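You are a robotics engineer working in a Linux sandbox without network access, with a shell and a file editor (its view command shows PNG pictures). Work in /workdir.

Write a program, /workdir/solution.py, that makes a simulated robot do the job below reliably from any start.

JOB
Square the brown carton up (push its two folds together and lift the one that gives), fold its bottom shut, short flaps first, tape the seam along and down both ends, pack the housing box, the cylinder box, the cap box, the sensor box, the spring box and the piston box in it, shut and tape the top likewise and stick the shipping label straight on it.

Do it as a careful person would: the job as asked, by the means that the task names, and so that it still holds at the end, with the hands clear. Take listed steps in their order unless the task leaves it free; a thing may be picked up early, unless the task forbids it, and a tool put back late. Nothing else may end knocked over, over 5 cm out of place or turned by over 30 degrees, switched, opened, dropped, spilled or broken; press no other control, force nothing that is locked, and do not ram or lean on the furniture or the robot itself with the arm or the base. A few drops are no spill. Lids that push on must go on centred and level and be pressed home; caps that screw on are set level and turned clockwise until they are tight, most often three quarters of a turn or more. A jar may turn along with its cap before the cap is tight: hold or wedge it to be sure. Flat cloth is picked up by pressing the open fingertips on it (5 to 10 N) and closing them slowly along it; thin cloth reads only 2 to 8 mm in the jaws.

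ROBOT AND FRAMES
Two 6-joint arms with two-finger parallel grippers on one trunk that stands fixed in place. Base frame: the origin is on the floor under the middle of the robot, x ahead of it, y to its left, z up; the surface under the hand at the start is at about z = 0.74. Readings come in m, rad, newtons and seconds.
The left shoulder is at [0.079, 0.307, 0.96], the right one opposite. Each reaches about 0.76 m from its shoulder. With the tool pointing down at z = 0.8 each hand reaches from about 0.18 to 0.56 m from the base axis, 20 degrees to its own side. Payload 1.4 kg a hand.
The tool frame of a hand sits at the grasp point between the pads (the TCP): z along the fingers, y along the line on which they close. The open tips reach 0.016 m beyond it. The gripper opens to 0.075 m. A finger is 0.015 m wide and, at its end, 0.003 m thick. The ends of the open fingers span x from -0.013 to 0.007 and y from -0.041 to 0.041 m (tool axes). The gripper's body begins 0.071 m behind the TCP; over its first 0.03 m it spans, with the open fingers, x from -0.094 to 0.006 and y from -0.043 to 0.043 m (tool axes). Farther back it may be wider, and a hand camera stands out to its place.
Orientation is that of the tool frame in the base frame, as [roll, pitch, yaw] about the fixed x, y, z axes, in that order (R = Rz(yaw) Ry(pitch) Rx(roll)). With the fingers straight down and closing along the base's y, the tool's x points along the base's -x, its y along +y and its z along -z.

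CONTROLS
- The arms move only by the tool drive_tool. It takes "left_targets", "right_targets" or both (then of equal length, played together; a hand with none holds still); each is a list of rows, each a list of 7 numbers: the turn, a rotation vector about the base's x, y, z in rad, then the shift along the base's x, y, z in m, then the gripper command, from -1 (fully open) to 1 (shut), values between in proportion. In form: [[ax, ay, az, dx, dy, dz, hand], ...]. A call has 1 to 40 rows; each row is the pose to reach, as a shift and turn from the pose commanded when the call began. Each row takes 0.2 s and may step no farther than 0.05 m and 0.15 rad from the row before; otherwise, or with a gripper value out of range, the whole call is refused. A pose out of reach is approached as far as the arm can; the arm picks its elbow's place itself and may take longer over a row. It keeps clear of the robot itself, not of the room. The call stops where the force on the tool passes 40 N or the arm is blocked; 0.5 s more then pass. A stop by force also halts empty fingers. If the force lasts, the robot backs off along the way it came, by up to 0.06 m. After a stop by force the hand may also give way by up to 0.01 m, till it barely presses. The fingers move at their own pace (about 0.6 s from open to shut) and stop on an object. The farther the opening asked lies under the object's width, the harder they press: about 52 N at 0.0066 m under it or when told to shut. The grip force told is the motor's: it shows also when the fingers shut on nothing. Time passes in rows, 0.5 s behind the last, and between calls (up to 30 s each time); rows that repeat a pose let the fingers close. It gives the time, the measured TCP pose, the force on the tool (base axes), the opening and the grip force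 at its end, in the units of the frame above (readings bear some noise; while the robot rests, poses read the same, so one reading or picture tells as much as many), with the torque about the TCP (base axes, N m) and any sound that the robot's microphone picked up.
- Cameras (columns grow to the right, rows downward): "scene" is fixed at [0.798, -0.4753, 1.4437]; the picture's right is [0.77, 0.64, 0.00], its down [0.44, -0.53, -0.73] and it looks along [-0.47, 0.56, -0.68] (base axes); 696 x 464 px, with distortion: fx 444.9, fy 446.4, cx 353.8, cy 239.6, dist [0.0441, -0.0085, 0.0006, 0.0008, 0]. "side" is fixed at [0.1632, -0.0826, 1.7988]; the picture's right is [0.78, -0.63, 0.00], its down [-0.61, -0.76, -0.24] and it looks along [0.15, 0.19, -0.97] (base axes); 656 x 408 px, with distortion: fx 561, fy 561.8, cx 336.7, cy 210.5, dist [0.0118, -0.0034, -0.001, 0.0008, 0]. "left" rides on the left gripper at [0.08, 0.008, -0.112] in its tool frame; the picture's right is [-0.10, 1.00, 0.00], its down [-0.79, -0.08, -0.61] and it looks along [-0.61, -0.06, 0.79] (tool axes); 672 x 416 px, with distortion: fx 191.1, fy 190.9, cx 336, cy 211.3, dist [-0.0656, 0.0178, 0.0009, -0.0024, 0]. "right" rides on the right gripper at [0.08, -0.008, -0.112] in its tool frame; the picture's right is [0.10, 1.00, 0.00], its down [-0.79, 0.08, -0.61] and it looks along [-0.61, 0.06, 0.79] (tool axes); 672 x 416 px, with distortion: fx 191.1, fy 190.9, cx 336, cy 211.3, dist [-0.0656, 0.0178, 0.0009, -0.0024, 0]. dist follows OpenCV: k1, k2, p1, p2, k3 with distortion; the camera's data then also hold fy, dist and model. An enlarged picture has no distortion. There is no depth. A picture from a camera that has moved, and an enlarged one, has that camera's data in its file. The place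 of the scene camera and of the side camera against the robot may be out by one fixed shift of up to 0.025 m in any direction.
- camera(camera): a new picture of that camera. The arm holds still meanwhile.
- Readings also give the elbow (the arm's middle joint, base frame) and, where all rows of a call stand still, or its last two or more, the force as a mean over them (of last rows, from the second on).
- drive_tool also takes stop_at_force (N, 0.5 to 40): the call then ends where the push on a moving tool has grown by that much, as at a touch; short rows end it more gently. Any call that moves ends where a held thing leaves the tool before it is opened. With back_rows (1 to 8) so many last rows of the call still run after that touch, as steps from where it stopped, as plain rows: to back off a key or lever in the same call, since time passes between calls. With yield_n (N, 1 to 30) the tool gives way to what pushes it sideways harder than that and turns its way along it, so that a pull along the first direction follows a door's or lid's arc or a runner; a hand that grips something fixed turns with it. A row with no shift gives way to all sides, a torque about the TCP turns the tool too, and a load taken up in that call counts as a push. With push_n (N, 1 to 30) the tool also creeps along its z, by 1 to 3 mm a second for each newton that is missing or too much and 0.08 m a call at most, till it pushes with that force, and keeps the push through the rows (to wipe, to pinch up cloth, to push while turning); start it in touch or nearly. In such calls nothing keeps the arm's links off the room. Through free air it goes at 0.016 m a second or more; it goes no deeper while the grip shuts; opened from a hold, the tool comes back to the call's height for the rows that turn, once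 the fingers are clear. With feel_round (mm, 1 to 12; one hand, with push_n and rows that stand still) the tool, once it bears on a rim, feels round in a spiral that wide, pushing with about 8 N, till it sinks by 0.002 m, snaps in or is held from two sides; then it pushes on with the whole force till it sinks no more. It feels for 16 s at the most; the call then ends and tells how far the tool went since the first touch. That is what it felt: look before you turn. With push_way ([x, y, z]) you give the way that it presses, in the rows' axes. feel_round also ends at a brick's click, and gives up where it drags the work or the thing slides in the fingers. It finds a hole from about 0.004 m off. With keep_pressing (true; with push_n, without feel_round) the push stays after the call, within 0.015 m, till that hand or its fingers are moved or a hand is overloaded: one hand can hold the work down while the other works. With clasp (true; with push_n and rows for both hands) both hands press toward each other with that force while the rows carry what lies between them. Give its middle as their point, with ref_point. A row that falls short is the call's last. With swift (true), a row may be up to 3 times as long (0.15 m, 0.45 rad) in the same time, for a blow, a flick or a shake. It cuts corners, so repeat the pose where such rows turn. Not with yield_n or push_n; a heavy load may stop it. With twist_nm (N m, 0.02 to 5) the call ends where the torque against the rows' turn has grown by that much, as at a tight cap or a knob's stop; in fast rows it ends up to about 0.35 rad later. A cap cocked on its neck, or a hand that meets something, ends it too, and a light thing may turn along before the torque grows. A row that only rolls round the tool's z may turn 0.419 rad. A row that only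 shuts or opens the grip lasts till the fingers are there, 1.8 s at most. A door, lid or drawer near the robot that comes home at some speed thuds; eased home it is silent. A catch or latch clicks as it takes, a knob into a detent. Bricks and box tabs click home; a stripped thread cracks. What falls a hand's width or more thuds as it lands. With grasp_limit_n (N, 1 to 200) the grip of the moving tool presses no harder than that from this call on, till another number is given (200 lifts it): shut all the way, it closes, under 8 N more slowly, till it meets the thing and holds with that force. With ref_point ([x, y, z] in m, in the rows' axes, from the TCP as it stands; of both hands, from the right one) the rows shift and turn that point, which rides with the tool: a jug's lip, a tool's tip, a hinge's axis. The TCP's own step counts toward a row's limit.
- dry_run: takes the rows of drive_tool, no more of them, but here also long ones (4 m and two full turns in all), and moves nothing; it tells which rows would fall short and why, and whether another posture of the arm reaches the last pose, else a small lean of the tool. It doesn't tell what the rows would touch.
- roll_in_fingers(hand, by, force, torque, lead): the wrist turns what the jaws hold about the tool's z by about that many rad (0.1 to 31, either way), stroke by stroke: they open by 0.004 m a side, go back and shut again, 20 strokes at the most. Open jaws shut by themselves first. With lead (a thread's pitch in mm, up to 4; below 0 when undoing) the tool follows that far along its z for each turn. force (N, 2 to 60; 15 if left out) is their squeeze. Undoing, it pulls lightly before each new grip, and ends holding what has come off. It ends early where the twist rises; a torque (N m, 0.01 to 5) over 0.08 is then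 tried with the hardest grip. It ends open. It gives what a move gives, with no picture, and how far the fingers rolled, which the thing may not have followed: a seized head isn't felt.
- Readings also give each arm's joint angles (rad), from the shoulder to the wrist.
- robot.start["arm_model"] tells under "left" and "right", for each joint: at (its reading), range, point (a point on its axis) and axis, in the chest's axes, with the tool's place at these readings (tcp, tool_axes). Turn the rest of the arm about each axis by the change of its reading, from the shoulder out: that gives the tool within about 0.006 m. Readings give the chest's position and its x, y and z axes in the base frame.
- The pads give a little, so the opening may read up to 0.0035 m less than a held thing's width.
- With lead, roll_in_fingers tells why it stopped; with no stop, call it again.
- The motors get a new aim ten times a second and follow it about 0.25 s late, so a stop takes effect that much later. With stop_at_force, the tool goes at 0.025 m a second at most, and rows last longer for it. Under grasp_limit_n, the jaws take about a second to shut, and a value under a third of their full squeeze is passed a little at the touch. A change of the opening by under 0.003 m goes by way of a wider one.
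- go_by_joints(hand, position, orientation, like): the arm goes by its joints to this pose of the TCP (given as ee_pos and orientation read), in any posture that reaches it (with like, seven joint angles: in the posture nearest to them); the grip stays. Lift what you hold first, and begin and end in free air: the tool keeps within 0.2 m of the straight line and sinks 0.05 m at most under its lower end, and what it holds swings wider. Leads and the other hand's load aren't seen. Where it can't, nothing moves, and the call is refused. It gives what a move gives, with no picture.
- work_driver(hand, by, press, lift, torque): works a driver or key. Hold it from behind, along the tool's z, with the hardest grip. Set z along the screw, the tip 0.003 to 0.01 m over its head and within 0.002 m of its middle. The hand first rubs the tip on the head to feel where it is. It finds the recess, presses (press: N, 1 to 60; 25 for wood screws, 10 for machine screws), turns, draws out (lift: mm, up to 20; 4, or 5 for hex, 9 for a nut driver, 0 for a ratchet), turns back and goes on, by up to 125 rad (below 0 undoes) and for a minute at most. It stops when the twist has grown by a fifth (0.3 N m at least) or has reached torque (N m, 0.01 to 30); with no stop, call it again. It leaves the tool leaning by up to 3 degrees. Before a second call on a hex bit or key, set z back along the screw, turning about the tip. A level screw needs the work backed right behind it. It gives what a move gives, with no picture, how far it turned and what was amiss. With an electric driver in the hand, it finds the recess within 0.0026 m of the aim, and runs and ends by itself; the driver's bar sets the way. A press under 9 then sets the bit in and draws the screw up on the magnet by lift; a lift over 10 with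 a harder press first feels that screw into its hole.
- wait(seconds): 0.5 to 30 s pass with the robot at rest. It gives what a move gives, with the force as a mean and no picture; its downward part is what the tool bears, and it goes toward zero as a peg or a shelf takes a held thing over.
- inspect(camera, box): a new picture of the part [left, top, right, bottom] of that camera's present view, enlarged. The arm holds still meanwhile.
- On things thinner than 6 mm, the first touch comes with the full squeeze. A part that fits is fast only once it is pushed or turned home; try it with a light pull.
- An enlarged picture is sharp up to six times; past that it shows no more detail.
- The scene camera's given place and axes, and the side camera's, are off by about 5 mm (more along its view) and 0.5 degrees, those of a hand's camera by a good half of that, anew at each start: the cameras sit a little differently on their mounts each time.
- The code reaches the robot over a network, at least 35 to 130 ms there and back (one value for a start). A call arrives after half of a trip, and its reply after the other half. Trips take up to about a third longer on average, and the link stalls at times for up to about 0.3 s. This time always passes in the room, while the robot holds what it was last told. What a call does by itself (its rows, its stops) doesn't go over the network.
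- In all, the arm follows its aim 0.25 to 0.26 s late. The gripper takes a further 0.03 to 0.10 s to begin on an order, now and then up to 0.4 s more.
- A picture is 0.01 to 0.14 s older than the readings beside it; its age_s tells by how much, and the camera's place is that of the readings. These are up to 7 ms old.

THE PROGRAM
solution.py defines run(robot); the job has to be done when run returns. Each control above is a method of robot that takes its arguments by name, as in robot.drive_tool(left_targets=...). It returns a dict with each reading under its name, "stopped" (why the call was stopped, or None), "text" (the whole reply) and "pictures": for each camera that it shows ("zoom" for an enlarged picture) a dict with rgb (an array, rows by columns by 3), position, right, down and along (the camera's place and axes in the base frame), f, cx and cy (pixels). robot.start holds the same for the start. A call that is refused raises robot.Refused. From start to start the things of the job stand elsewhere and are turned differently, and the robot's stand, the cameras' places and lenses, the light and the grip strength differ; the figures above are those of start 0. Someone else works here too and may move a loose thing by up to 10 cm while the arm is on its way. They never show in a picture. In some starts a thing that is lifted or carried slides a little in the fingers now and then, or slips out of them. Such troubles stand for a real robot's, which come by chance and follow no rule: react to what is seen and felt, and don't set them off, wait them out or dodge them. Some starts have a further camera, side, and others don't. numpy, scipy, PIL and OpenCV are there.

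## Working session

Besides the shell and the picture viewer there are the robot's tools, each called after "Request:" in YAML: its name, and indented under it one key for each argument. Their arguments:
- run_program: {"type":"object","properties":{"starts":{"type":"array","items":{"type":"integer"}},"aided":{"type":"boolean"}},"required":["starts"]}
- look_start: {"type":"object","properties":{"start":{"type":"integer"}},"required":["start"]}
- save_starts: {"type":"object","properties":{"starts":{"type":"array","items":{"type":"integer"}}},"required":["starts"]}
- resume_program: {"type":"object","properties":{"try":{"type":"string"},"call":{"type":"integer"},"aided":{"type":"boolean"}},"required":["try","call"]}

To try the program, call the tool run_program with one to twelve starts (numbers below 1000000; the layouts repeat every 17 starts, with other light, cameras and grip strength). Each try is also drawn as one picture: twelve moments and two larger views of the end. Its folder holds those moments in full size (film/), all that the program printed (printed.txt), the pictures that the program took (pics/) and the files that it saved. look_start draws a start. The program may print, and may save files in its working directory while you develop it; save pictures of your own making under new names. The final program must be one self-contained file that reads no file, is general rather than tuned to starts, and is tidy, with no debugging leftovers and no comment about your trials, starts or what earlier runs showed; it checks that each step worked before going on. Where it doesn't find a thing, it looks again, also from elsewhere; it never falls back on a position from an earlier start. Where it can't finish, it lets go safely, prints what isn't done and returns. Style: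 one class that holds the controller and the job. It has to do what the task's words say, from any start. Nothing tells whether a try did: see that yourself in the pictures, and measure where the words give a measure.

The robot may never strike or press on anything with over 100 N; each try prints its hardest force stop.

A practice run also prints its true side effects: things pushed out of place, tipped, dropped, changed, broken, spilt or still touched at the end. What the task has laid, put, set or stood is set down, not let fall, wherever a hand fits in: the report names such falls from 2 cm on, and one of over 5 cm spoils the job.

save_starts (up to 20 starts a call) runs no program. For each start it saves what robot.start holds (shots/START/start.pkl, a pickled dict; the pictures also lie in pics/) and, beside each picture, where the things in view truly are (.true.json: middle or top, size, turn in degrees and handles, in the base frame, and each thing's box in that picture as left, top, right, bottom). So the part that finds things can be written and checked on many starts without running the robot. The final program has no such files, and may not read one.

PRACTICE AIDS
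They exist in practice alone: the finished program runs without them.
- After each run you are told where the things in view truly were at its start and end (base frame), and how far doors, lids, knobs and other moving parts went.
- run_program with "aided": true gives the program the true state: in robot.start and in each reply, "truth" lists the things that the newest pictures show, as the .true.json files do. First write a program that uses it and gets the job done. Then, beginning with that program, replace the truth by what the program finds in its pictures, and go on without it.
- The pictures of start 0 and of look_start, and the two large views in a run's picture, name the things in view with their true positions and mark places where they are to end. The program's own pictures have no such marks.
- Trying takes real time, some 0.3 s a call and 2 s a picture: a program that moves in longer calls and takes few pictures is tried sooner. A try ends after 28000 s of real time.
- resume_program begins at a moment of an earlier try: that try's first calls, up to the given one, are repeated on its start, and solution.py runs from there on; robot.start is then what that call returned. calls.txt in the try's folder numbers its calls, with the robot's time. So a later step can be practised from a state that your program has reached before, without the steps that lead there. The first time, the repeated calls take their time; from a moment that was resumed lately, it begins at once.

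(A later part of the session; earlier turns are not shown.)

```bash
cd /workdir; python3 -c "
import numpy, scipy, cv2, PIL; print(numpy.__version__, scipy.__version__, cv2.__version__, PIL.__version__)
try:
    import matplotlib; print('mpl', matplotlib.__version__)
except Exception as e: print(e)
"
mkdir -p tools v
cat > tools/mont.py <<'E'
import sys, cv2, numpy as np
def mont(files,out,cols=3,scale=1.0,labels=None):
    ims=[cv2.imread(f) if isinstance(f,str) else f for f in files]
    ims=[cv2.resize(i,None,fx=scale,fy=scale,interpolation=cv2.INTER_AREA if scale<1 else cv2.INTER_CUBIC) for i in ims]
    h=max(i.shape[0] for i in ims); w=max(i.shape[1] for i in ims)
    rows=(len(ims)+cols-1)//cols
    M=np.zeros((rows*h,cols*w,3),np.uint8)
    for k,i in enumerate(ims):
        r,c=divmod(k,cols); M[r*h:r*h+i.shape[0],c*w:c*w+i.shape[1]]=i
        t=labels[k] if labels else (files[k][-28:] if isinstance(files[k],str) else str(k))
        cv2.putText(M,t,(c*w+3,r*h+14),cv2.FONT_HERSHEY_SIMPLEX,0.45,(0,255,255),1)
    cv2.imwrite(out,M)
if __name__=='__main__':
    mont(sys.argv[4:],sys.argv[1],int(sys.argv[2]),float(sys.argv[3]))
E
python3 tools/mont.py v/a.png 3 0.9 shots/{0,1,2,3,4,5,6,7,8}/pics/000_scene.png
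python3 tools/mont.py v/b.png 3 0.9 shots/{9,10,11,12,13,14,15,16}/pics/000_scene.png
python3 - <<'E'
import json,pickle
for s in range(17):
    d=json.load(open(f'/workdir/shots/{s}/pics/000_scene.true.json'))
    st=pickle.load(open(f'/workdir/shots/{s}/start.pkl','rb'))
    print(s, st['chest position'], st['left_ee_pos'], st['right_ee_pos'], {k:(list(v['position']),v['rgb'].shape,v['f']) for k,v in st['pictures'].items() if k in('scene',)}, st['pictures']['left']['f'],st['pictures']['left']['rgb'].shape)
    for t in d['things']:
        if 'size' in t: print('   ',t['name'],t.get('centre',t.get('top')),t['size'],t['yaw'])
E
```

```text
2.3.5 1.16.1 4.12.0 12.3.0
No module named 'matplotlib'
0 [0.0, 0.0001, 0.96] [0.2704, 0.398, 0.956] [0.2682, 0.0354, 0.9784] {'scene': ([np.float64(0.798), np.float64(-0.4753), np.float64(1.4437)], (464, 696, 3), 444.9)} 191.1 (416, 672, 3)
    brown carton [0.281, 0.073, 0.742] [0.22, 0.091, 0.004] -26.0
    housing box [0.398, 0.46, 0.763] [0.088, 0.046, 0.03] -86.0
    brown carton inside [0.263, 0.038, 0.818] [0.208, 0.138] -26.0
    cylinder box [0.402, 0.33, 0.765] [0.088, 0.046, 0.034] -91.0
    cap box [0.318, 0.458, 0.766] [0.088, 0.046, 0.036] -89.0
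    sensor box [0.322, 0.328, 0.761] [0.08, 0.036, 0.026] -85.0
    spring box [0.245, 0.455, 0.762] [0.056, 0.042, 0.028] -84.0
    piston box [0.249, 0.325, 0.763] [0.052, 0.046, 0.03] -90.0
    shipping label [0.441, -0.294, 0.815] [0.076, 0.114, 0.0] -120.0
    order board [0.315, 0.389, 0.744] [0.27, 0.24, 0.008] -88.0
1 [-0.0, 0.0, 0.9602] [0.3394, 0.2556, 0.9547] [0.2723, -0.0282, 0.9931] {'scene': ([np.float64(0.2543), np.float64(-0.6108), np.float64(1.5965)], (464, 696, 3), 536.2)} 191.1 (416, 672, 3)
    brown carton [0.486, 0.012, 0.742] [0.22, 0.091, 0.004] -82.0
    housing box [0.51, 0.253, 0.763] [0.088, 0.046, 0.03] 175.0
    brown carton inside [0.447, 0.007, 0.818] [0.208, 0.138] -82.0
    cylinder box [0.381, 0.27, 0.765] [0.088, 0.046, 0.034] 170.0
    cap box [0.52, 0.332, 0.766] [0.088, 0.046, 0.036] 172.0
    sensor box [0.391, 0.349, 0.761] [0.08, 0.036, 0.026] 176.0
    spring box [0.529, 0.405, 0.762] [0.056, 0.042, 0.028] 177.0
    piston box [0.4, 0.421, 0.763] [0.052, 0.046, 0.03] 171.0
    shipping label [0.593, -0.371, 0.815] [0.076, 0.114, 0.0] -75.0
    order board [0.453, 0.346, 0.744] [0.27, 0.24, 0.008] 173.0
2 [-0.0001, 0.0, 0.9599] [0.2835, 0.4339, 1.0118] [0.3289, -0.2187, 0.9882] {'scene': ([np.float64(0.0171), np.float64(-0.0355), np.float64(1.4578)], (464, 696, 3), 275.8)} 191.1 (416, 672, 3)
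    brown carton [0.302, -0.127, 0.742] [0.22, 0.091, 0.004] -128.0
    housing box [0.389, 0.109, 0.763] [0.088, 0.046, 0.03] 47.0
    brown carton inside [0.271, -0.103, 0.818] [0.208, 0.138] -128.0
    cylinder box [0.481, 0.201, 0.765] [0.088, 0.046, 0.034] 42.0
    cap box [0.445, 0.053, 0.766] [0.088, 0.046, 0.036] 44.0
    sensor box [0.537, 0.144, 0.761] [0.08, 0.036, 0.026] 48.0
    spring box [0.496, 0.001, 0.762] [0.056, 0.042, 0.028] 49.0
    piston box [0.589, 0.092, 0.763] [0.052, 0.046, 0.03] 43.0
    shipping label [0.139, -0.533, 0.815] [0.076, 0.114, 0.0] -150.0
3 [0.0002, -0.0001, 0.9601] [0.3363, 0.3489, 0.9554] [0.2728, 0.0138, 0.9804] {'scene': ([np.float64(0.2814), np.float64(-0.5413), np.float64(1.5612)], (464, 696, 3), 480.4)} 191.1 (416, 672, 3)
    brown carton [0.446, 0.06, 0.742] [0.22, 0.091, 0.004] -110.0
    housing box [0.52, 0.457, 0.763] [0.088, 0.046, 0.03] -84.0
    brown carton inside [0.408, 0.073, 0.818] [0.208, 0.138] -110.0
    cylinder box [0.528, 0.327, 0.765] [0.088, 0.046, 0.034] -89.0
    cap box [0.44, 0.452, 0.766] [0.088, 0.046, 0.036] -87.0
    sensor box [0.449, 0.322, 0.761] [0.08, 0.036, 0.026] -83.0
    spring box [0.367, 0.447, 0.762] [0.056, 0.042, 0.028] -82.0
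    piston box [0.376, 0.317, 0.763] [0.052, 0.046, 0.03] -88.0
    shipping label [0.601, -0.294, 0.815] [0.076, 0.114, 0.0] -72.0
    order board [0.44, 0.383, 0.744] [0.27, 0.24, 0.008] -86.0
4 [-0.0001, 0.0, 0.9601] [0.2883, 0.1656, 1.0009] [0.2711, -0.036, 0.955] {'scene': ([np.float64(0.2975), np.float64(-0.731), np.float64(1.5674)], (464, 696, 3), 453.6)} 191.1 (416, 672, 3)
    housing box [0.45, 0.333, 0.763] [0.088, 0.046, 0.03] -92.0
    brown carton inside [0.329, -0.026, 0.818] [0.208, 0.138] -101.0
    cylinder box [0.441, 0.203, 0.765] [0.088, 0.046, 0.034] -97.0
    cap box [0.37, 0.338, 0.766] [0.088, 0.046, 0.036] -95.0
    sensor box [0.362, 0.208, 0.761] [0.08, 0.036, 0.026] -91.0
    spring box [0.297, 0.343, 0.762] [0.056, 0.042, 0.028] -90.0
    piston box [0.289, 0.213, 0.763] [0.052, 0.046, 0.03] -96.0
    shipping label [0.506, -0.466, 0.815] [0.076, 0.114, 0.0] -106.0
5 [0.0, -0.0, 0.96] [0.2871, 0.2697, 0.9809] [0.2725, -0.0216, 0.9551] {'scene': ([np.float64(0.2461), np.float64(-0.6293), np.float64(1.5905)], (464, 696, 3), 472.3)} 191.1 (416, 672, 3)
    housing box [0.559, 0.381, 0.763] [0.088, 0.046, 0.03] -103.0
    brown carton inside [0.429, 0.017, 0.818] [0.208, 0.138] -93.0
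    cylinder box [0.526, 0.255, 0.765] [0.088, 0.046, 0.034] -108.0
    cap box [0.482, 0.401, 0.766] [0.088, 0.046, 0.036] -106.0
    sensor box [0.449, 0.275, 0.761] [0.08, 0.036, 0.026] -102.0
    spring box [0.411, 0.42, 0.762] [0.056, 0.042, 0.028] -101.0
    piston box [0.378, 0.294, 0.763] [0.052, 0.046, 0.03] -107.0
    shipping label [0.593, -0.413, 0.815] [0.076, 0.114, 0.0] -107.0
    order board [0.46, 0.337, 0.744] [0.27, 0.24, 0.008] -105.0
6 [-0.0, -0.0001, 0.9599] [0.3042, 0.1397, 0.9563] [0.2641, -0.0675, 1.013] {'scene': ([np.float64(0.6088), np.float64(-0.7874), np.float64(1.4491)], (464, 696, 3), 423.8)} 191.1 (416, 672, 3)
    housing box [0.507, 0.343, 0.763] [0.088, 0.046, 0.03] -89.0
    brown carton inside [0.449, -0.066, 0.818] [0.208, 0.138] -93.0
    cylinder box [0.505, 0.213, 0.765] [0.088, 0.046, 0.034] -94.0
    cap box [0.427, 0.344, 0.766] [0.088, 0.046, 0.036] -92.0
    sensor box [0.425, 0.214, 0.761] [0.08, 0.036, 0.026] -88.0
    spring box [0.354, 0.345, 0.762] [0.056, 0.042, 0.028] -87.0
    piston box [0.352, 0.215, 0.763] [0.052, 0.046, 0.03] -93.0
    shipping label [0.562, -0.453, 0.815] [0.076, 0.114, 0.0] -98.0
    order board [0.421, 0.276, 0.744] [0.27, 0.24, 0.008] -91.0
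7 [0.0001, 0.0001, 0.9599] [0.3573, 0.1702, 0.9566] [0.3476, -0.19, 0.9545] {'scene': ([np.float64(0.8133), np.float64(-0.8245), np.float64(1.422)], (464, 696, 3), 428.5)} 191.1 (416, 672, 3)
    brown carton [0.457, -0.124, 0.742] [0.22, 0.091, 0.004] -92.0
    housing box [0.525, 0.258, 0.763] [0.088, 0.046, 0.03] -82.0
    brown carton inside [0.418, -0.123, 0.818] [0.208, 0.138] -92.0
    cylinder box [0.539, 0.128, 0.765] [0.088, 0.046, 0.034] -87.0
    cap box [0.445, 0.249, 0.766] [0.088, 0.046, 0.036] -85.0
    sensor box [0.459, 0.12, 0.761] [0.08, 0.036, 0.026] -81.0
    spring box [0.373, 0.241, 0.762] [0.056, 0.042, 0.028] -80.0
    piston box [0.387, 0.112, 0.763] [0.052, 0.046, 0.03] -86.0
    shipping label [0.648, -0.504, 0.815] [0.076, 0.114, 0.0] -71.0
    order board [0.448, 0.181, 0.744] [0.27, 0.24, 0.008] -84.0
8 [0.0002, -0.0001, 0.96] [0.3413, 0.2002, 0.9558] [0.3215, -0.0824, 0.9557] {'scene': ([np.float64(0.3866), np.float64(-0.8214), np.float64(1.3291)], (464, 696, 3), 586.3)} 191.1 (416, 672, 3)
    brown carton [0.449, -0.041, 0.742] [0.22, 0.091, 0.004] -93.0
    housing box [0.449, 0.144, 0.763] [0.088, 0.046, 0.03] 171.0
    brown carton inside [0.409, -0.039, 0.818] [0.208, 0.138] -93.0
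    cylinder box [0.322, 0.17, 0.765] [0.088, 0.046, 0.034] 166.0
    cap box [0.465, 0.223, 0.766] [0.088, 0.046, 0.036] 168.0
    sensor box [0.337, 0.248, 0.761] [0.08, 0.036, 0.026] 172.0
    spring box [0.479, 0.294, 0.762] [0.056, 0.042, 0.028] 173.0
    piston box [0.351, 0.32, 0.763] [0.052, 0.046, 0.03] 167.0
    shipping label [0.57, -0.389, 0.815] [0.076, 0.114, 0.0] -103.0
    order board [0.399, 0.241, 0.744] [0.27, 0.24, 0.008] 169.0
9 [0.0001, 0.0002, 0.9598] [0.3084, 0.244, 0.9547] [0.2701, -0.0343, 0.9799] {'scene': ([np.float64(0.1752), np.float64(-0.8958), np.float64(1.8192)], (464, 696, 3), 626.6)} 191.1 (416, 672, 3)
    brown carton [0.432, -0.011, 0.742] [0.22, 0.091, 0.004] -81.0
    housing box [0.478, 0.394, 0.763] [0.088, 0.046, 0.03] -73.0
    brown carton inside [0.392, -0.017, 0.818] [0.208, 0.138] -81.0
    cylinder box [0.511, 0.268, 0.765] [0.088, 0.046, 0.034] -78.0
    cap box [0.401, 0.373, 0.766] [0.088, 0.046, 0.036] -76.0
    sensor box [0.434, 0.248, 0.761] [0.08, 0.036, 0.026] -72.0
    spring box [0.33, 0.355, 0.762] [0.056, 0.042, 0.028] -71.0
    piston box [0.363, 0.229, 0.763] [0.052, 0.046, 0.03] -77.0
    shipping label [0.53, -0.424, 0.815] [0.076, 0.114, 0.0] -59.0
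    order board [0.413, 0.306, 0.744] [0.27, 0.24, 0.008] -75.0
10 [0.0, 0.0, 0.96] [0.2494, 0.3697, 1.028] [0.2711, 0.0215, 0.9613] {'scene': ([np.float64(0.7097), np.float64(-0.4517), np.float64(1.5838)], (464, 696, 3), 373.1)} 191.1 (416, 672, 3)
    brown carton [0.342, 0.166, 0.742] [0.22, 0.091, 0.004] -91.0
    housing box [0.381, 0.54, 0.763] [0.088, 0.046, 0.03] -89.0
    brown carton inside [0.303, 0.167, 0.818] [0.208, 0.138] -91.0
    cylinder box [0.379, 0.41, 0.765] [0.088, 0.046, 0.034] -94.0
    cap box [0.301, 0.542, 0.766] [0.088, 0.046, 0.036] -92.0
    sensor box [0.299, 0.412, 0.761] [0.08, 0.036, 0.026] -88.0
    spring box [0.228, 0.543, 0.762] [0.056, 0.042, 0.028] -87.0
    piston box [0.226, 0.413, 0.763] [0.052, 0.046, 0.03] -93.0
    shipping label [0.48, -0.303, 0.815] [0.076, 0.114, 0.0] -110.0
11 [-0.0001, 0.0001, 0.9599] [0.3507, 0.1825, 0.9552] [0.2694, -0.046, 0.9553] {'scene': ([np.float64(0.337), np.float64(-0.7382), np.float64(1.4759)], (464, 696, 3), 574.8)} 191.1 (416, 672, 3)
    brown carton [0.46, -0.055, 0.742] [0.22, 0.091, 0.004] -90.0
    housing box [0.509, 0.373, 0.763] [0.088, 0.046, 0.03] -70.0
    brown carton inside [0.42, -0.055, 0.818] [0.208, 0.138] -90.0
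    cylinder box [0.55, 0.25, 0.765] [0.088, 0.046, 0.034] -75.0
    cap box [0.433, 0.348, 0.766] [0.088, 0.046, 0.036] -73.0
    sensor box [0.474, 0.225, 0.761] [0.08, 0.036, 0.026] -69.0
    spring box [0.364, 0.325, 0.762] [0.056, 0.042, 0.028] -68.0
    piston box [0.405, 0.202, 0.763] [0.052, 0.046, 0.03] -74.0
    shipping label [0.589, -0.425, 0.815] [0.076, 0.114, 0.0] -90.0
    order board [0.45, 0.282, 0.744] [0.27, 0.24, 0.008] -72.0
12 [0.0001, 0.0, 0.96] [0.3092, 0.3435, 0.9799] [0.2693, 0.0432, 0.9543] {'scene': ([np.float64(0.8487), np.float64(-0.383), np.float64(1.6046)], (464, 696, 3), 382.9)} 191.1 (416, 672, 3)
    brown carton [0.396, 0.189, 0.742] [0.22, 0.091, 0.004] -81.0
    housing box [0.339, 0.531, 0.763] [0.088, 0.046, 0.03] 7.0
    brown carton inside [0.356, 0.183, 0.818] [0.208, 0.138] -81.0
    cylinder box [0.469, 0.542, 0.765] [0.088, 0.046, 0.034] 2.0
    cap box [0.346, 0.451, 0.766] [0.088, 0.046, 0.036] 4.0
    sensor box [0.475, 0.462, 0.761] [0.08, 0.036, 0.026] 8.0
    spring box [0.352, 0.378, 0.762] [0.056, 0.042, 0.028] 9.0
    piston box [0.482, 0.389, 0.763] [0.052, 0.046, 0.03] 3.0
    shipping label [0.57, -0.298, 0.815] [0.076, 0.114, 0.0] -93.0
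    order board [0.414, 0.452, 0.744] [0.27, 0.24, 0.008] 5.0
13 [-0.0002, -0.0, 0.9602] [0.2657, 0.2935, 1.0094] [0.2723, 0.0053, 0.9827] {'scene': ([np.float64(0.8764), np.float64(0.2775), np.float64(1.6522)], (464, 696, 3), 563.4)} 191.1 (416, 672, 3)
    brown carton [0.44, 0.041, 0.742] [0.22, 0.091, 0.004] -99.0
    housing box [0.477, 0.444, 0.763] [0.088, 0.046, 0.03] -75.0
    brown carton inside [0.401, 0.046, 0.819] [0.208, 0.138] -99.0
    cylinder box [0.506, 0.317, 0.765] [0.088, 0.046, 0.034] -80.0
    cap box [0.399, 0.426, 0.766] [0.088, 0.046, 0.036] -78.0
    sensor box [0.428, 0.299, 0.761] [0.08, 0.036, 0.026] -74.0
    spring box [0.328, 0.41, 0.762] [0.056, 0.042, 0.028] -73.0
    piston box [0.357, 0.283, 0.763] [0.052, 0.046, 0.03] -79.0
    shipping label [0.555, -0.285, 0.815] [0.076, 0.114, 0.0] -74.0
    order board [0.41, 0.359, 0.744] [0.27, 0.24, 0.008] -77.0
14 [-0.0001, 0.0001, 0.9599] [0.2917, 0.2627, 0.9577] [0.2667, -0.066, 1.0043] {'scene': ([np.float64(0.4595), np.float64(-0.7839), np.float64(1.4451)], (464, 696, 3), 467.2)} 191.1 (416, 672, 3)
    brown carton [0.475, 0.023, 0.742] [0.22, 0.091, 0.004] -62.0
    housing box [0.355, 0.239, 0.763] [0.088, 0.046, 0.03] 96.0
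    brown carton inside [0.44, 0.004, 0.818] [0.208, 0.138] -62.0
    cylinder box [0.345, 0.369, 0.765] [0.088, 0.046, 0.034] 91.0
    cap box [0.435, 0.245, 0.766] [0.088, 0.046, 0.036] 93.0
    sensor box [0.425, 0.375, 0.761] [0.08, 0.036, 0.026] 97.0
    spring box [0.508, 0.251, 0.762] [0.056, 0.042, 0.028] 98.0
    piston box [0.498, 0.38, 0.763] [0.052, 0.046, 0.03] 92.0
    shipping label [0.636, -0.411, 0.815] [0.076, 0.114, 0.0] -91.0
    order board [0.435, 0.313, 0.744] [0.27, 0.24, 0.008] 94.0
15 [0.0003, 0.0001, 0.9601] [0.3115, 0.1141, 0.9561] [0.2961, -0.152, 0.9977] {'scene': ([np.float64(0.1609), np.float64(-0.8493), np.float64(1.3974)], (464, 696, 3), 626.6)} 191.1 (416, 672, 3)
    brown carton [0.443, -0.098, 0.742] [0.22, 0.091, 0.004] -47.0
    housing box [0.343, 0.139, 0.763] [0.088, 0.046, 0.03] 93.0
    brown carton inside [0.414, -0.125, 0.818] [0.208, 0.138] -47.0
    cylinder box [0.339, 0.269, 0.765] [0.088, 0.046, 0.034] 88.0
    cap box [0.423, 0.141, 0.766] [0.088, 0.046, 0.036] 90.0
    sensor box [0.419, 0.271, 0.761] [0.08, 0.036, 0.026] 94.0
    spring box [0.496, 0.143, 0.762] [0.056, 0.042, 0.028] 95.0
    piston box [0.492, 0.273, 0.763] [0.052, 0.046, 0.03] 89.0
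    shipping label [0.583, -0.47, 0.815] [0.076, 0.114, 0.0] -122.0
    order board [0.426, 0.209, 0.744] [0.27, 0.24, 0.008] 91.0
16 [0.0001, -0.0002, 0.9599] [0.2502, 0.3087, 0.9557] [0.2722, 0.0177, 0.9563] {'scene': ([np.float64(0.7341), np.float64(-0.3574), np.float64(1.5811)], (464, 696, 3), 381.9)} 191.1 (416, 672, 3)
    brown carton [0.367, 0.103, 0.742] [0.22, 0.091, 0.004] -93.0
    housing box [0.218, 0.363, 0.763] [0.088, 0.046, 0.03] 96.0
    brown carton inside [0.328, 0.105, 0.818] [0.208, 0.138] -93.0
    cylinder box [0.209, 0.492, 0.765] [0.088, 0.046, 0.034] 91.0
    cap box [0.298, 0.369, 0.766] [0.088, 0.046, 0.036] 93.0
    sensor box [0.288, 0.498, 0.761] [0.08, 0.036, 0.026] 97.0
    spring box [0.371, 0.374, 0.762] [0.056, 0.042, 0.028] 98.0
    piston box [0.361, 0.504, 0.763] [0.052, 0.046, 0.03] 92.0
    shipping label [0.454, -0.276, 0.815] [0.076, 0.114, 0.0] -110.0
    order board [0.298, 0.437, 0.744] [0.27, 0.24, 0.008] 94.0
```

View /workdir/v/a.png

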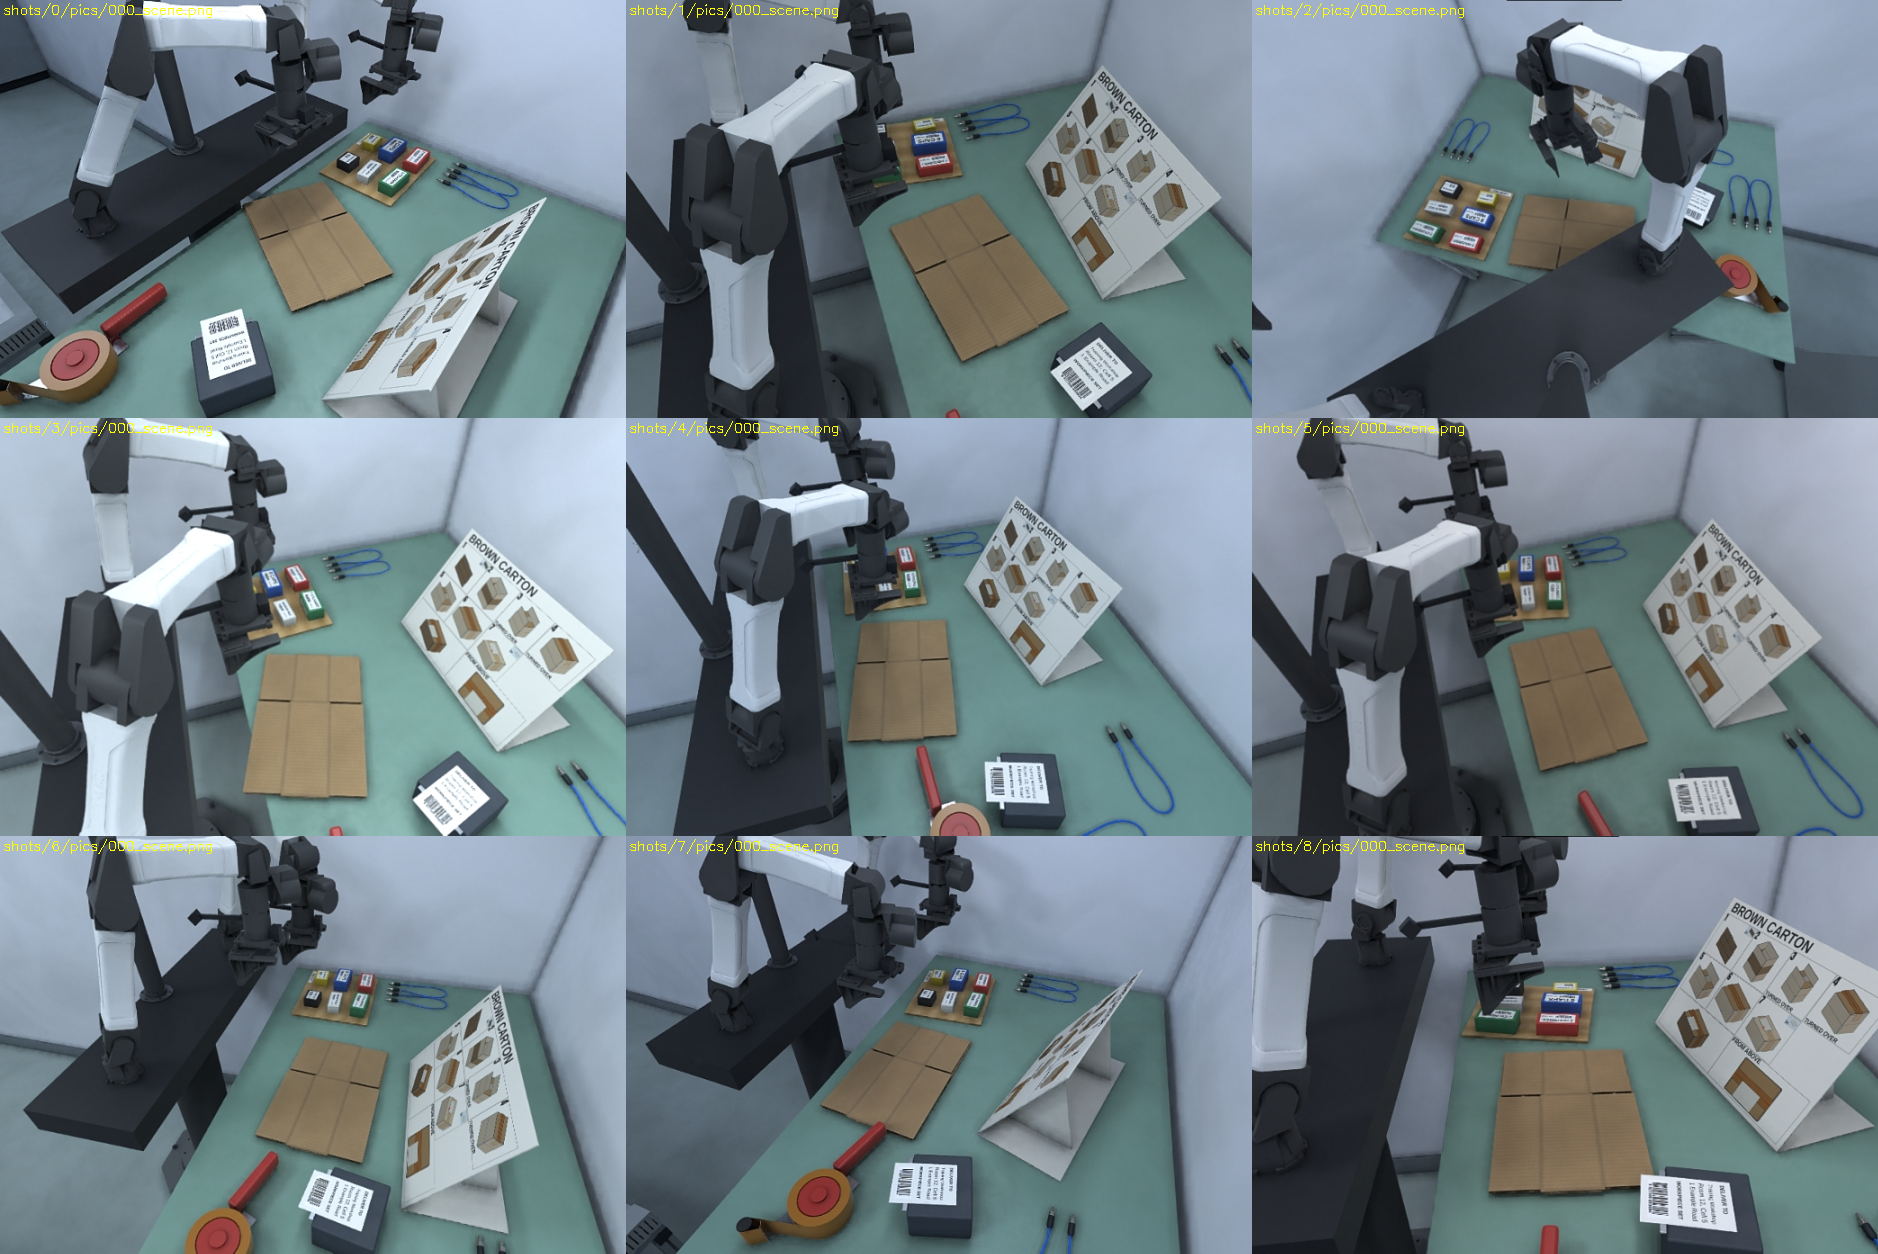

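View /workdir/v/b.png

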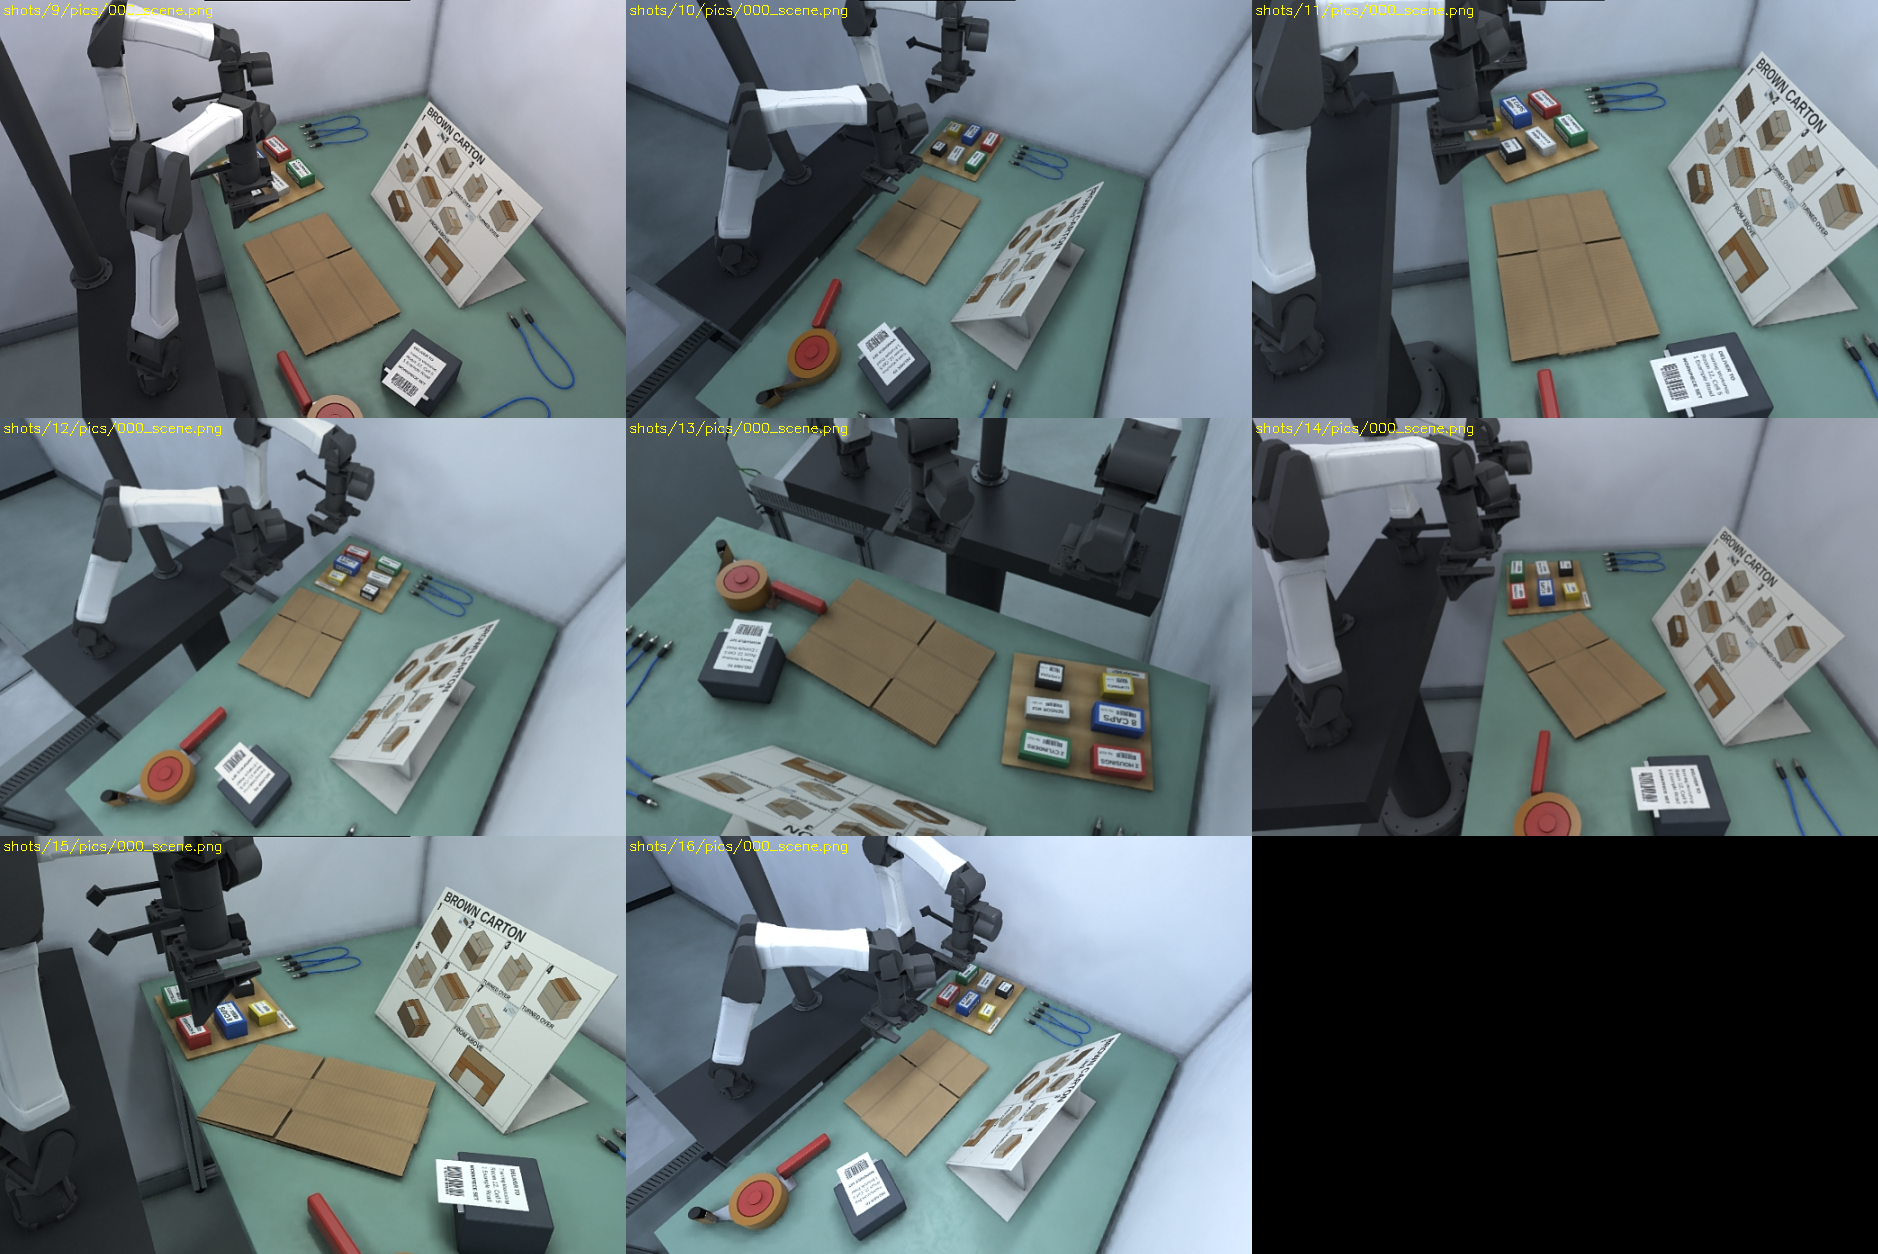

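```bash
cd /workdir; cat > solution.py <<'E'
import numpy as np, os, sys, time
def run(robot):
    print(os.getcwd(), [a for a in dir(robot) if not a.startswith('_')])
    for t in robot.start.get('truth',[]) if isinstance(robot.start.get('truth'),list) else [robot.start.get('truth')]: print(t)
    r=robot.inspect(camera='side',box=[430,0,656,150])
    r=robot.inspect(camera='side',box=[430,120,656,270])
    r=robot.inspect(camera='scene',box=[0,300,230,464])
    print(r['text']); print(r.keys()); print(r.get('truth'))
    print({k:(v if k!='rgb' else v.shape) for k,v in r['pictures']['zoom'].items()})
    r=robot.inspect(camera='scene',box=[180,330,380,464])
    r=robot.inspect(camera='scene',box=[240,190,470,350])
    t=time.time()
    r=robot.drive_tool(right_targets=[[0,0,0,0,-0.045*i,0,-1] for i in range(1,11)])
    print(time.time()-t)
    print(r['text']); print(r.keys(), r['pictures'].keys()); print(r.get('truth'))
    t=time.time()
    r=robot.camera(camera='right')
    print(time.time()-t)
    print(r.get('truth'))
E
```

```text
(no output)
```

Request:
run_program:
  starts: [0]
  aided: true

```text
start 0: the program ran to its end; ended at 3 s after 7 calls; force stops 0; side effects: none; picture: runs/002_start0/film.png
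truly, at the start (base frame, m): brown carton middle [0.281, 0.073, 0.742], turned -26.0 degrees; housing box middle [0.398, 0.46, 0.763], turned -86.0 degrees; brown carton inside top [0.263, 0.038, 0.818], turned -26.0 degrees; cylinder box middle [0.402, 0.33, 0.765], turned -91.0 degrees; cap box middle [0.318, 0.458, 0.766], turned -89.0 degrees; sensor box middle [0.322, 0.328, 0.761], turned -85.0 degrees; spring box middle [0.245, 0.455, 0.762], turned -84.0 degrees; piston box middle [0.249, 0.325, 0.763], turned -90.0 degrees; shipping label middle [0.441, -0.294, 0.815], turned -120.0 degrees; order board middle [0.315, 0.389, 0.744], turned -88.0 degrees; brown carton left wall middle [0.25, 0.089, 0.748], turned to 2.0 degrees (shut 90.0, open 0.0); brown carton left bottom flap middle [0.214, 0.017, 0.748], turned to 0.0 degrees (shut 90.0, open 0.0); brown carton front bottom flap middle [0.244, -0.002, 0.742], turned to 0.0 degrees (shut 90.0, open 0.0); brown carton left top flap middle [0.285, 0.161, 0.748], turned to 0.0 degrees (shut 90.0, open 0.0); brown carton front top flap middle [0.318, 0.149, 0.742], turned to 0.0 degrees (shut 90.0, open 0.0); brown carton back wall middle [0.415, 0.007, 0.751], turned to 178.0 degrees (shut 90.0, open 0.0)
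truly, at the end (base frame, m): brown carton middle [0.281, 0.073, 0.742], turned -26.0 degrees; housing box middle [0.398, 0.46, 0.763], turned -86.0 degrees; brown carton inside top [0.263, 0.038, 0.818], turned -26.0 degrees; cylinder box middle [0.402, 0.33, 0.765], turned -91.0 degrees; cap box middle [0.318, 0.458, 0.766], turned -89.0 degrees; sensor box middle [0.322, 0.328, 0.761], turned -85.0 degrees; spring box middle [0.245, 0.455, 0.762], turned -84.0 degrees; piston box middle [0.249, 0.325, 0.763], turned -90.0 degrees; shipping label middle [0.441, -0.294, 0.815], turned -120.0 degrees; red tape gun middle [0.242, -0.437, 0.769], turned -89.0 degrees; order board middle [0.315, 0.389, 0.744], turned -88.0 degrees; label feeder middle [0.464, -0.307, 0.777], turned -120.0 degrees; brown carton left top flap middle [0.285, 0.161, 0.748], turned to 0.0 degrees (shut 90.0, open 0.0); hose plug middle [0.498, 0.442, 0.746], turned 90.0 degrees; hose plug middle [0.498, 0.478, 0.746], turned -90.0 degrees; brown carton front top flap middle [0.318, 0.149, 0.742], turned to 0.0 degrees (shut 90.0, open 0.0)
truly, parts that move: brown carton left wall turns from 90 (shut) to 0 (open) degrees: 2 at the start, 2 to 2 on the way, 2 at the end; brown carton left bottom flap turns from 90 (shut) to 0 (open) degrees: 0 at the start, 0 to 0 on the way, 0 at the end; brown carton front bottom flap turns from 90 (shut) to 0 (open) degrees: 0 at the start, 0 to 0 on the way, 0 at the end; brown carton left top flap turns from 90 (shut) to 0 (open) degrees: 0 at the start, 0 to 0 on the way, 0 at the end; brown carton front top flap turns from 90 (shut) to 0 (open) degrees: 0 at the start, 0 to 0 on the way, 0 at the end; brown carton back wall turns from 90 (shut) to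 0 (open) degrees: 178 at the start, 178 to 178 on the way, 178 at the end
now': 0.0, 'shut_open': [90.0, 0.0]}]
0.7338073253631592
[{'name': 'brown carton', 'centre': [0.281, 0.073, 0.742], 'size': [0.22, 0.091, 0.004], 'yaw': -26.0, 'tilt': 0, 'foot_top_z': [0.74, 0.743]}, {'name': 'housing box', 'centre': [0.398, 0.46, 0.763], 'size': [0.088, 0.046, 0.03], 'yaw': -86.0, 'tilt': 0, 'foot_top_z': [0.748, 0.778]}, {'name': 'brown carton inside', 'top': [0.263, 0.038, 0.818], 'size': [0.208, 0.138], 'yaw': -26.0}, {'name': 'cylinder box', 'centre': [0.402, 0.33, 0.765], 'size': [0.088, 0.046, 0.034], 'yaw': -91.0, 'tilt': 0, 'foot_top_z': [0.748, 0.782]}, {'name': 'cap box', 'centre': [0.318, 0.458, 0.766], 'size': [0.088, 0.046, 0.036], 'yaw': -89.0, 'tilt': 0, 'foot_top_z': [0.748, 0.784]}, {'name': 'sensor box', 'centre': [0.322, 0.328, 0.761], 'size': [0.08, 0.036, 0.026], 'yaw': -85.0, 'tilt': 0, 'foot_top_z': [0.748, 0.774]}, {'name': 'spring box', 'centre': [0.245, 0.455, 0.762], 'size': [0.056, 0.042, 0.028], 'yaw': -84.0, 'tilt': 0, 'foot_top_z': [0.748, 0.776]}, {'name': 'piston box', 'centre': [0.249, 0.325, 0.763], 'size': [0.052, 0.046, 0.03], 'yaw': -90.0, 'tilt': 0, 'foot_top_z': [0.748, 0.778]}, {'name': 'shipping label', 'centre': [0.441, -0.294, 0.815], 'size': [0.076, 0.114, 0.0], 'yaw': -120.0, 'tilt': 0, 'foot_top_z': [0.814, 0.816]}, {'name': 'red tape gun', 'centre': [0.242, -0.437, 0.769], 'size': [0.307, 0.125, 0.058], 'yaw': -89.0, 'tilt': 0, 'foot_top_z': [0.74, 0.798], 'handles': [[0.223, -0.344, 0.769]]}, {'name': 'order board', 'centre': [0.315, 0.389, 0.744], 'size': [0.27, 0.24, 0.008], 'yaw': -88.0, 'tilt': 0, 'foot_top_z': [0.74, 0.748]}, {'name': 'label feeder', 'centre': [0.464, -0.307, 0.777], 'size': [0.12, 0.118, 0.075], 'yaw': -120.0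, 'tilt': 0, 'foot_top_z': [0.74, 0.815]}, {'name': 'brown carton left top flap', 'centre': [0.285, 0.161, 0.748], 'handles': [[0.298, 0.187, 0.748]], 'moves': 'turns', 'axis': [-0.9, 0.44, -0.03], 'pivot': [0.268, 0.126, 0.748], 'now': 0.0, 'shut_open': [90.0, 0.0]}, {'name': 'hose plug', 'centre': [0.498, 0.442, 0.746], 'size': [0.012, 0.01, 0.04], 'yaw': 90.0, 'tilt': 90, 'foot_top_z': [0.74, 0.752]}, {'name': 'hose plug', 'centre': [0.498, 0.478, 0.746], 'size': [0.012, 0.01, 0.04], 'yaw': -90.0, 'tilt': 90, 'foot_top_z': [0.74, 0.752]}, {'name': 'brown carton front top flap', 'centre': [0.318, 0.149, 0.742], 'handles': [[0.331, 0.175, 0.742]], 'moves': 'turns', 'axis': [0.9, -0.44, 0.0], 'pivot': [0.301, 0.114, 0.742], 'now': 0.0, 'shut_open': [90.0, 0.0]}]
```

```bash
cd /workdir; ls -R runs/002_start0; cat runs/002_start0/calls.txt | cut -c1-300; cut -c1-420 runs/002_start0/printed.txt | grep -v "^{'name"
```

```text
runs/002_start0:
calls.txt
film
film.png
pics
printed.txt
solution.py

runs/002_start0/film:
00_0s.png
01_0s.png
02_0s.png
03_0s.png
04_0s.png
05_0s.png
06_3s.png
07_3s.png
08_3s.png
09_3s.png
10_3s.png
11_3s.png

runs/002_start0/pics:
000_left.json
000_left.png
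000_right.json
000_right.png
000_scene.json
000_scene.png
000_side.json
000_side.png
001_zoom.json
001_zoom.png
002_zoom.json
002_zoom.png
003_zoom.json
003_zoom.png
004_zoom.json
004_zoom.png
005_zoom.json
005_zoom.png
007_right.json
007_right.png
1 0.1 s inspect
2 0.1 s inspect
3 0.1 s inspect
4 0.2 s inspect
5 0.2 s inspect
6 2.8 s drive_tool
7 2.8 s camera
/workdir/runs/002_start0 ['Refused', 'start']
2.84 times; it has an f, cx and cy of its own
dict_keys(['stopped', 'text', '2.84 times; it has an f, cx and cy of its own', 'truth', 'pictures'])
[{'name': 'brown carton', 'centre': [0.281, 0.073, 0.742], 'size': [0.22, 0.091, 0.004], 'yaw': -26.0, 'tilt': 0, 'foot_top_z': [0.74, 0.743]}, {'name': 'housing box', 'centre': [0.398, 0.46, 0.763], 'size': [0.088, 0.046, 0.03], 'yaw': -86.0, 'tilt': 0, 'foot_top_z': [0.748, 0.778]}, {'name': 'brown carton inside', 'top': [0.263, 0.038, 0.818], 'size': [0.208, 0.138], 'yaw': -26.0}, {'name': 'cylinder box', 'centre'
{'position': array([ 0.798 , -0.4753,  1.4437]), 'right': array([0.7706, 0.6373, 0.    ]), 'down': array([ 0.4358, -0.527 , -0.7296]), 'along': array([-0.465 ,  0.5623, -0.6839]), 'f': 1263.2, 'cx': 1012.9, 'cy': -166.6, 'age_s': 0.082, 'rgb': (460, 696, 3)}
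1.5293939113616943
time_s: 2.8
left_ee_pos: [0.2704, 0.3979, 0.956]
left_orientation: [3.135, -0.002, 3.141]
left_force: [-0.1, 0.0, -0.7]
left_wrist_torque: [0.0, -0.01, 0.02]
left_opening: 0.075
left_grip_force: 0.0
left_joint angles: [-0.363, 0.005, 0.0, 1.916, 1.22, 1.578, -0.363]
left_elbow: [0.08, 0.3049, 1.2224]
right_ee_pos: [0.2651, -0.4151, 0.9792]
right_orientation: [-3.124, -0.016, 3.14]
right_force: [-2.5, 1.2, -2.6]
right_wrist_torque: [-0.02, -0.07, -0.06]
right_opening: 0.0751
right_grip_force: 0.1
right_joint angles: [-0.421, 0.014, 0.0, 1.817, 1.316, 1.593, -0.417]
right_elbow: [0.0823, -0.3103, 1.2224]
right joints allow a turn about the tool's z of: [2.618, -1.571]
chest position: [0.0, 0.0001, 0.96]
chest axes: [[1.0, 0.0, 0.0], [0.0, 1.0, 0.0], [0.0, 0.0, 1.0]]
dict_keys(['stopped', 'text', 'time_s', 'left_ee_pos', 'left_orientation', 'left_force', 'left_wrist_torque', 'left_opening', 'left_grip_force', 'left_joint angles', 'left_elbow', 'right_ee_pos', 'right_orientation', 'right_force', 'right_wrist_torque', 'right_opening', 'right_grip_force', 'right_joint angles', 'right_elbow', "right joints allow a turn about the tool's z of", 'chest position', 'chest axes', 'truth', 
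[{'name': 'brown carton', 'centre': [0.281, 0.073, 0.742], 'size': [0.22, 0.091, 0.004], 'yaw': -26.0, 'tilt': 0, 'foot_top_z': [0.74, 0.743]}, {'name': 'housing box', 'centre': [0.398, 0.46, 0.763], 'size': [0.088, 0.046, 0.03], 'yaw': -86.0, 'tilt': 0, 'foot_top_z': [0.748, 0.778]}, {'name': 'brown carton inside', 'top': [0.263, 0.038, 0.818], 'size': [0.208, 0.138], 'yaw': -26.0}, {'name': 'cylinder box', 'centre'
0.7338073253631592
[{'name': 'brown carton', 'centre': [0.281, 0.073, 0.742], 'size': [0.22, 0.091, 0.004], 'yaw': -26.0, 'tilt': 0, 'foot_top_z': [0.74, 0.743]}, {'name': 'housing box', 'centre': [0.398, 0.46, 0.763], 'size': [0.088, 0.046, 0.03], 'yaw': -86.0, 'tilt': 0, 'foot_top_z': [0.748, 0.778]}, {'name': 'brown carton inside', 'top': [0.263, 0.038, 0.818], 'size': [0.208, 0.138], 'yaw': -26.0}, {'name': 'cylinder box', 'centre'
```

```bash
cd /workdir; python3 tools/mont.py v/a.png 2 1.0 runs/002_start0/pics/00{1,2,3,4,5}_zoom.png runs/002_start0/pics/007_right.png
```

```text
(no output)
```

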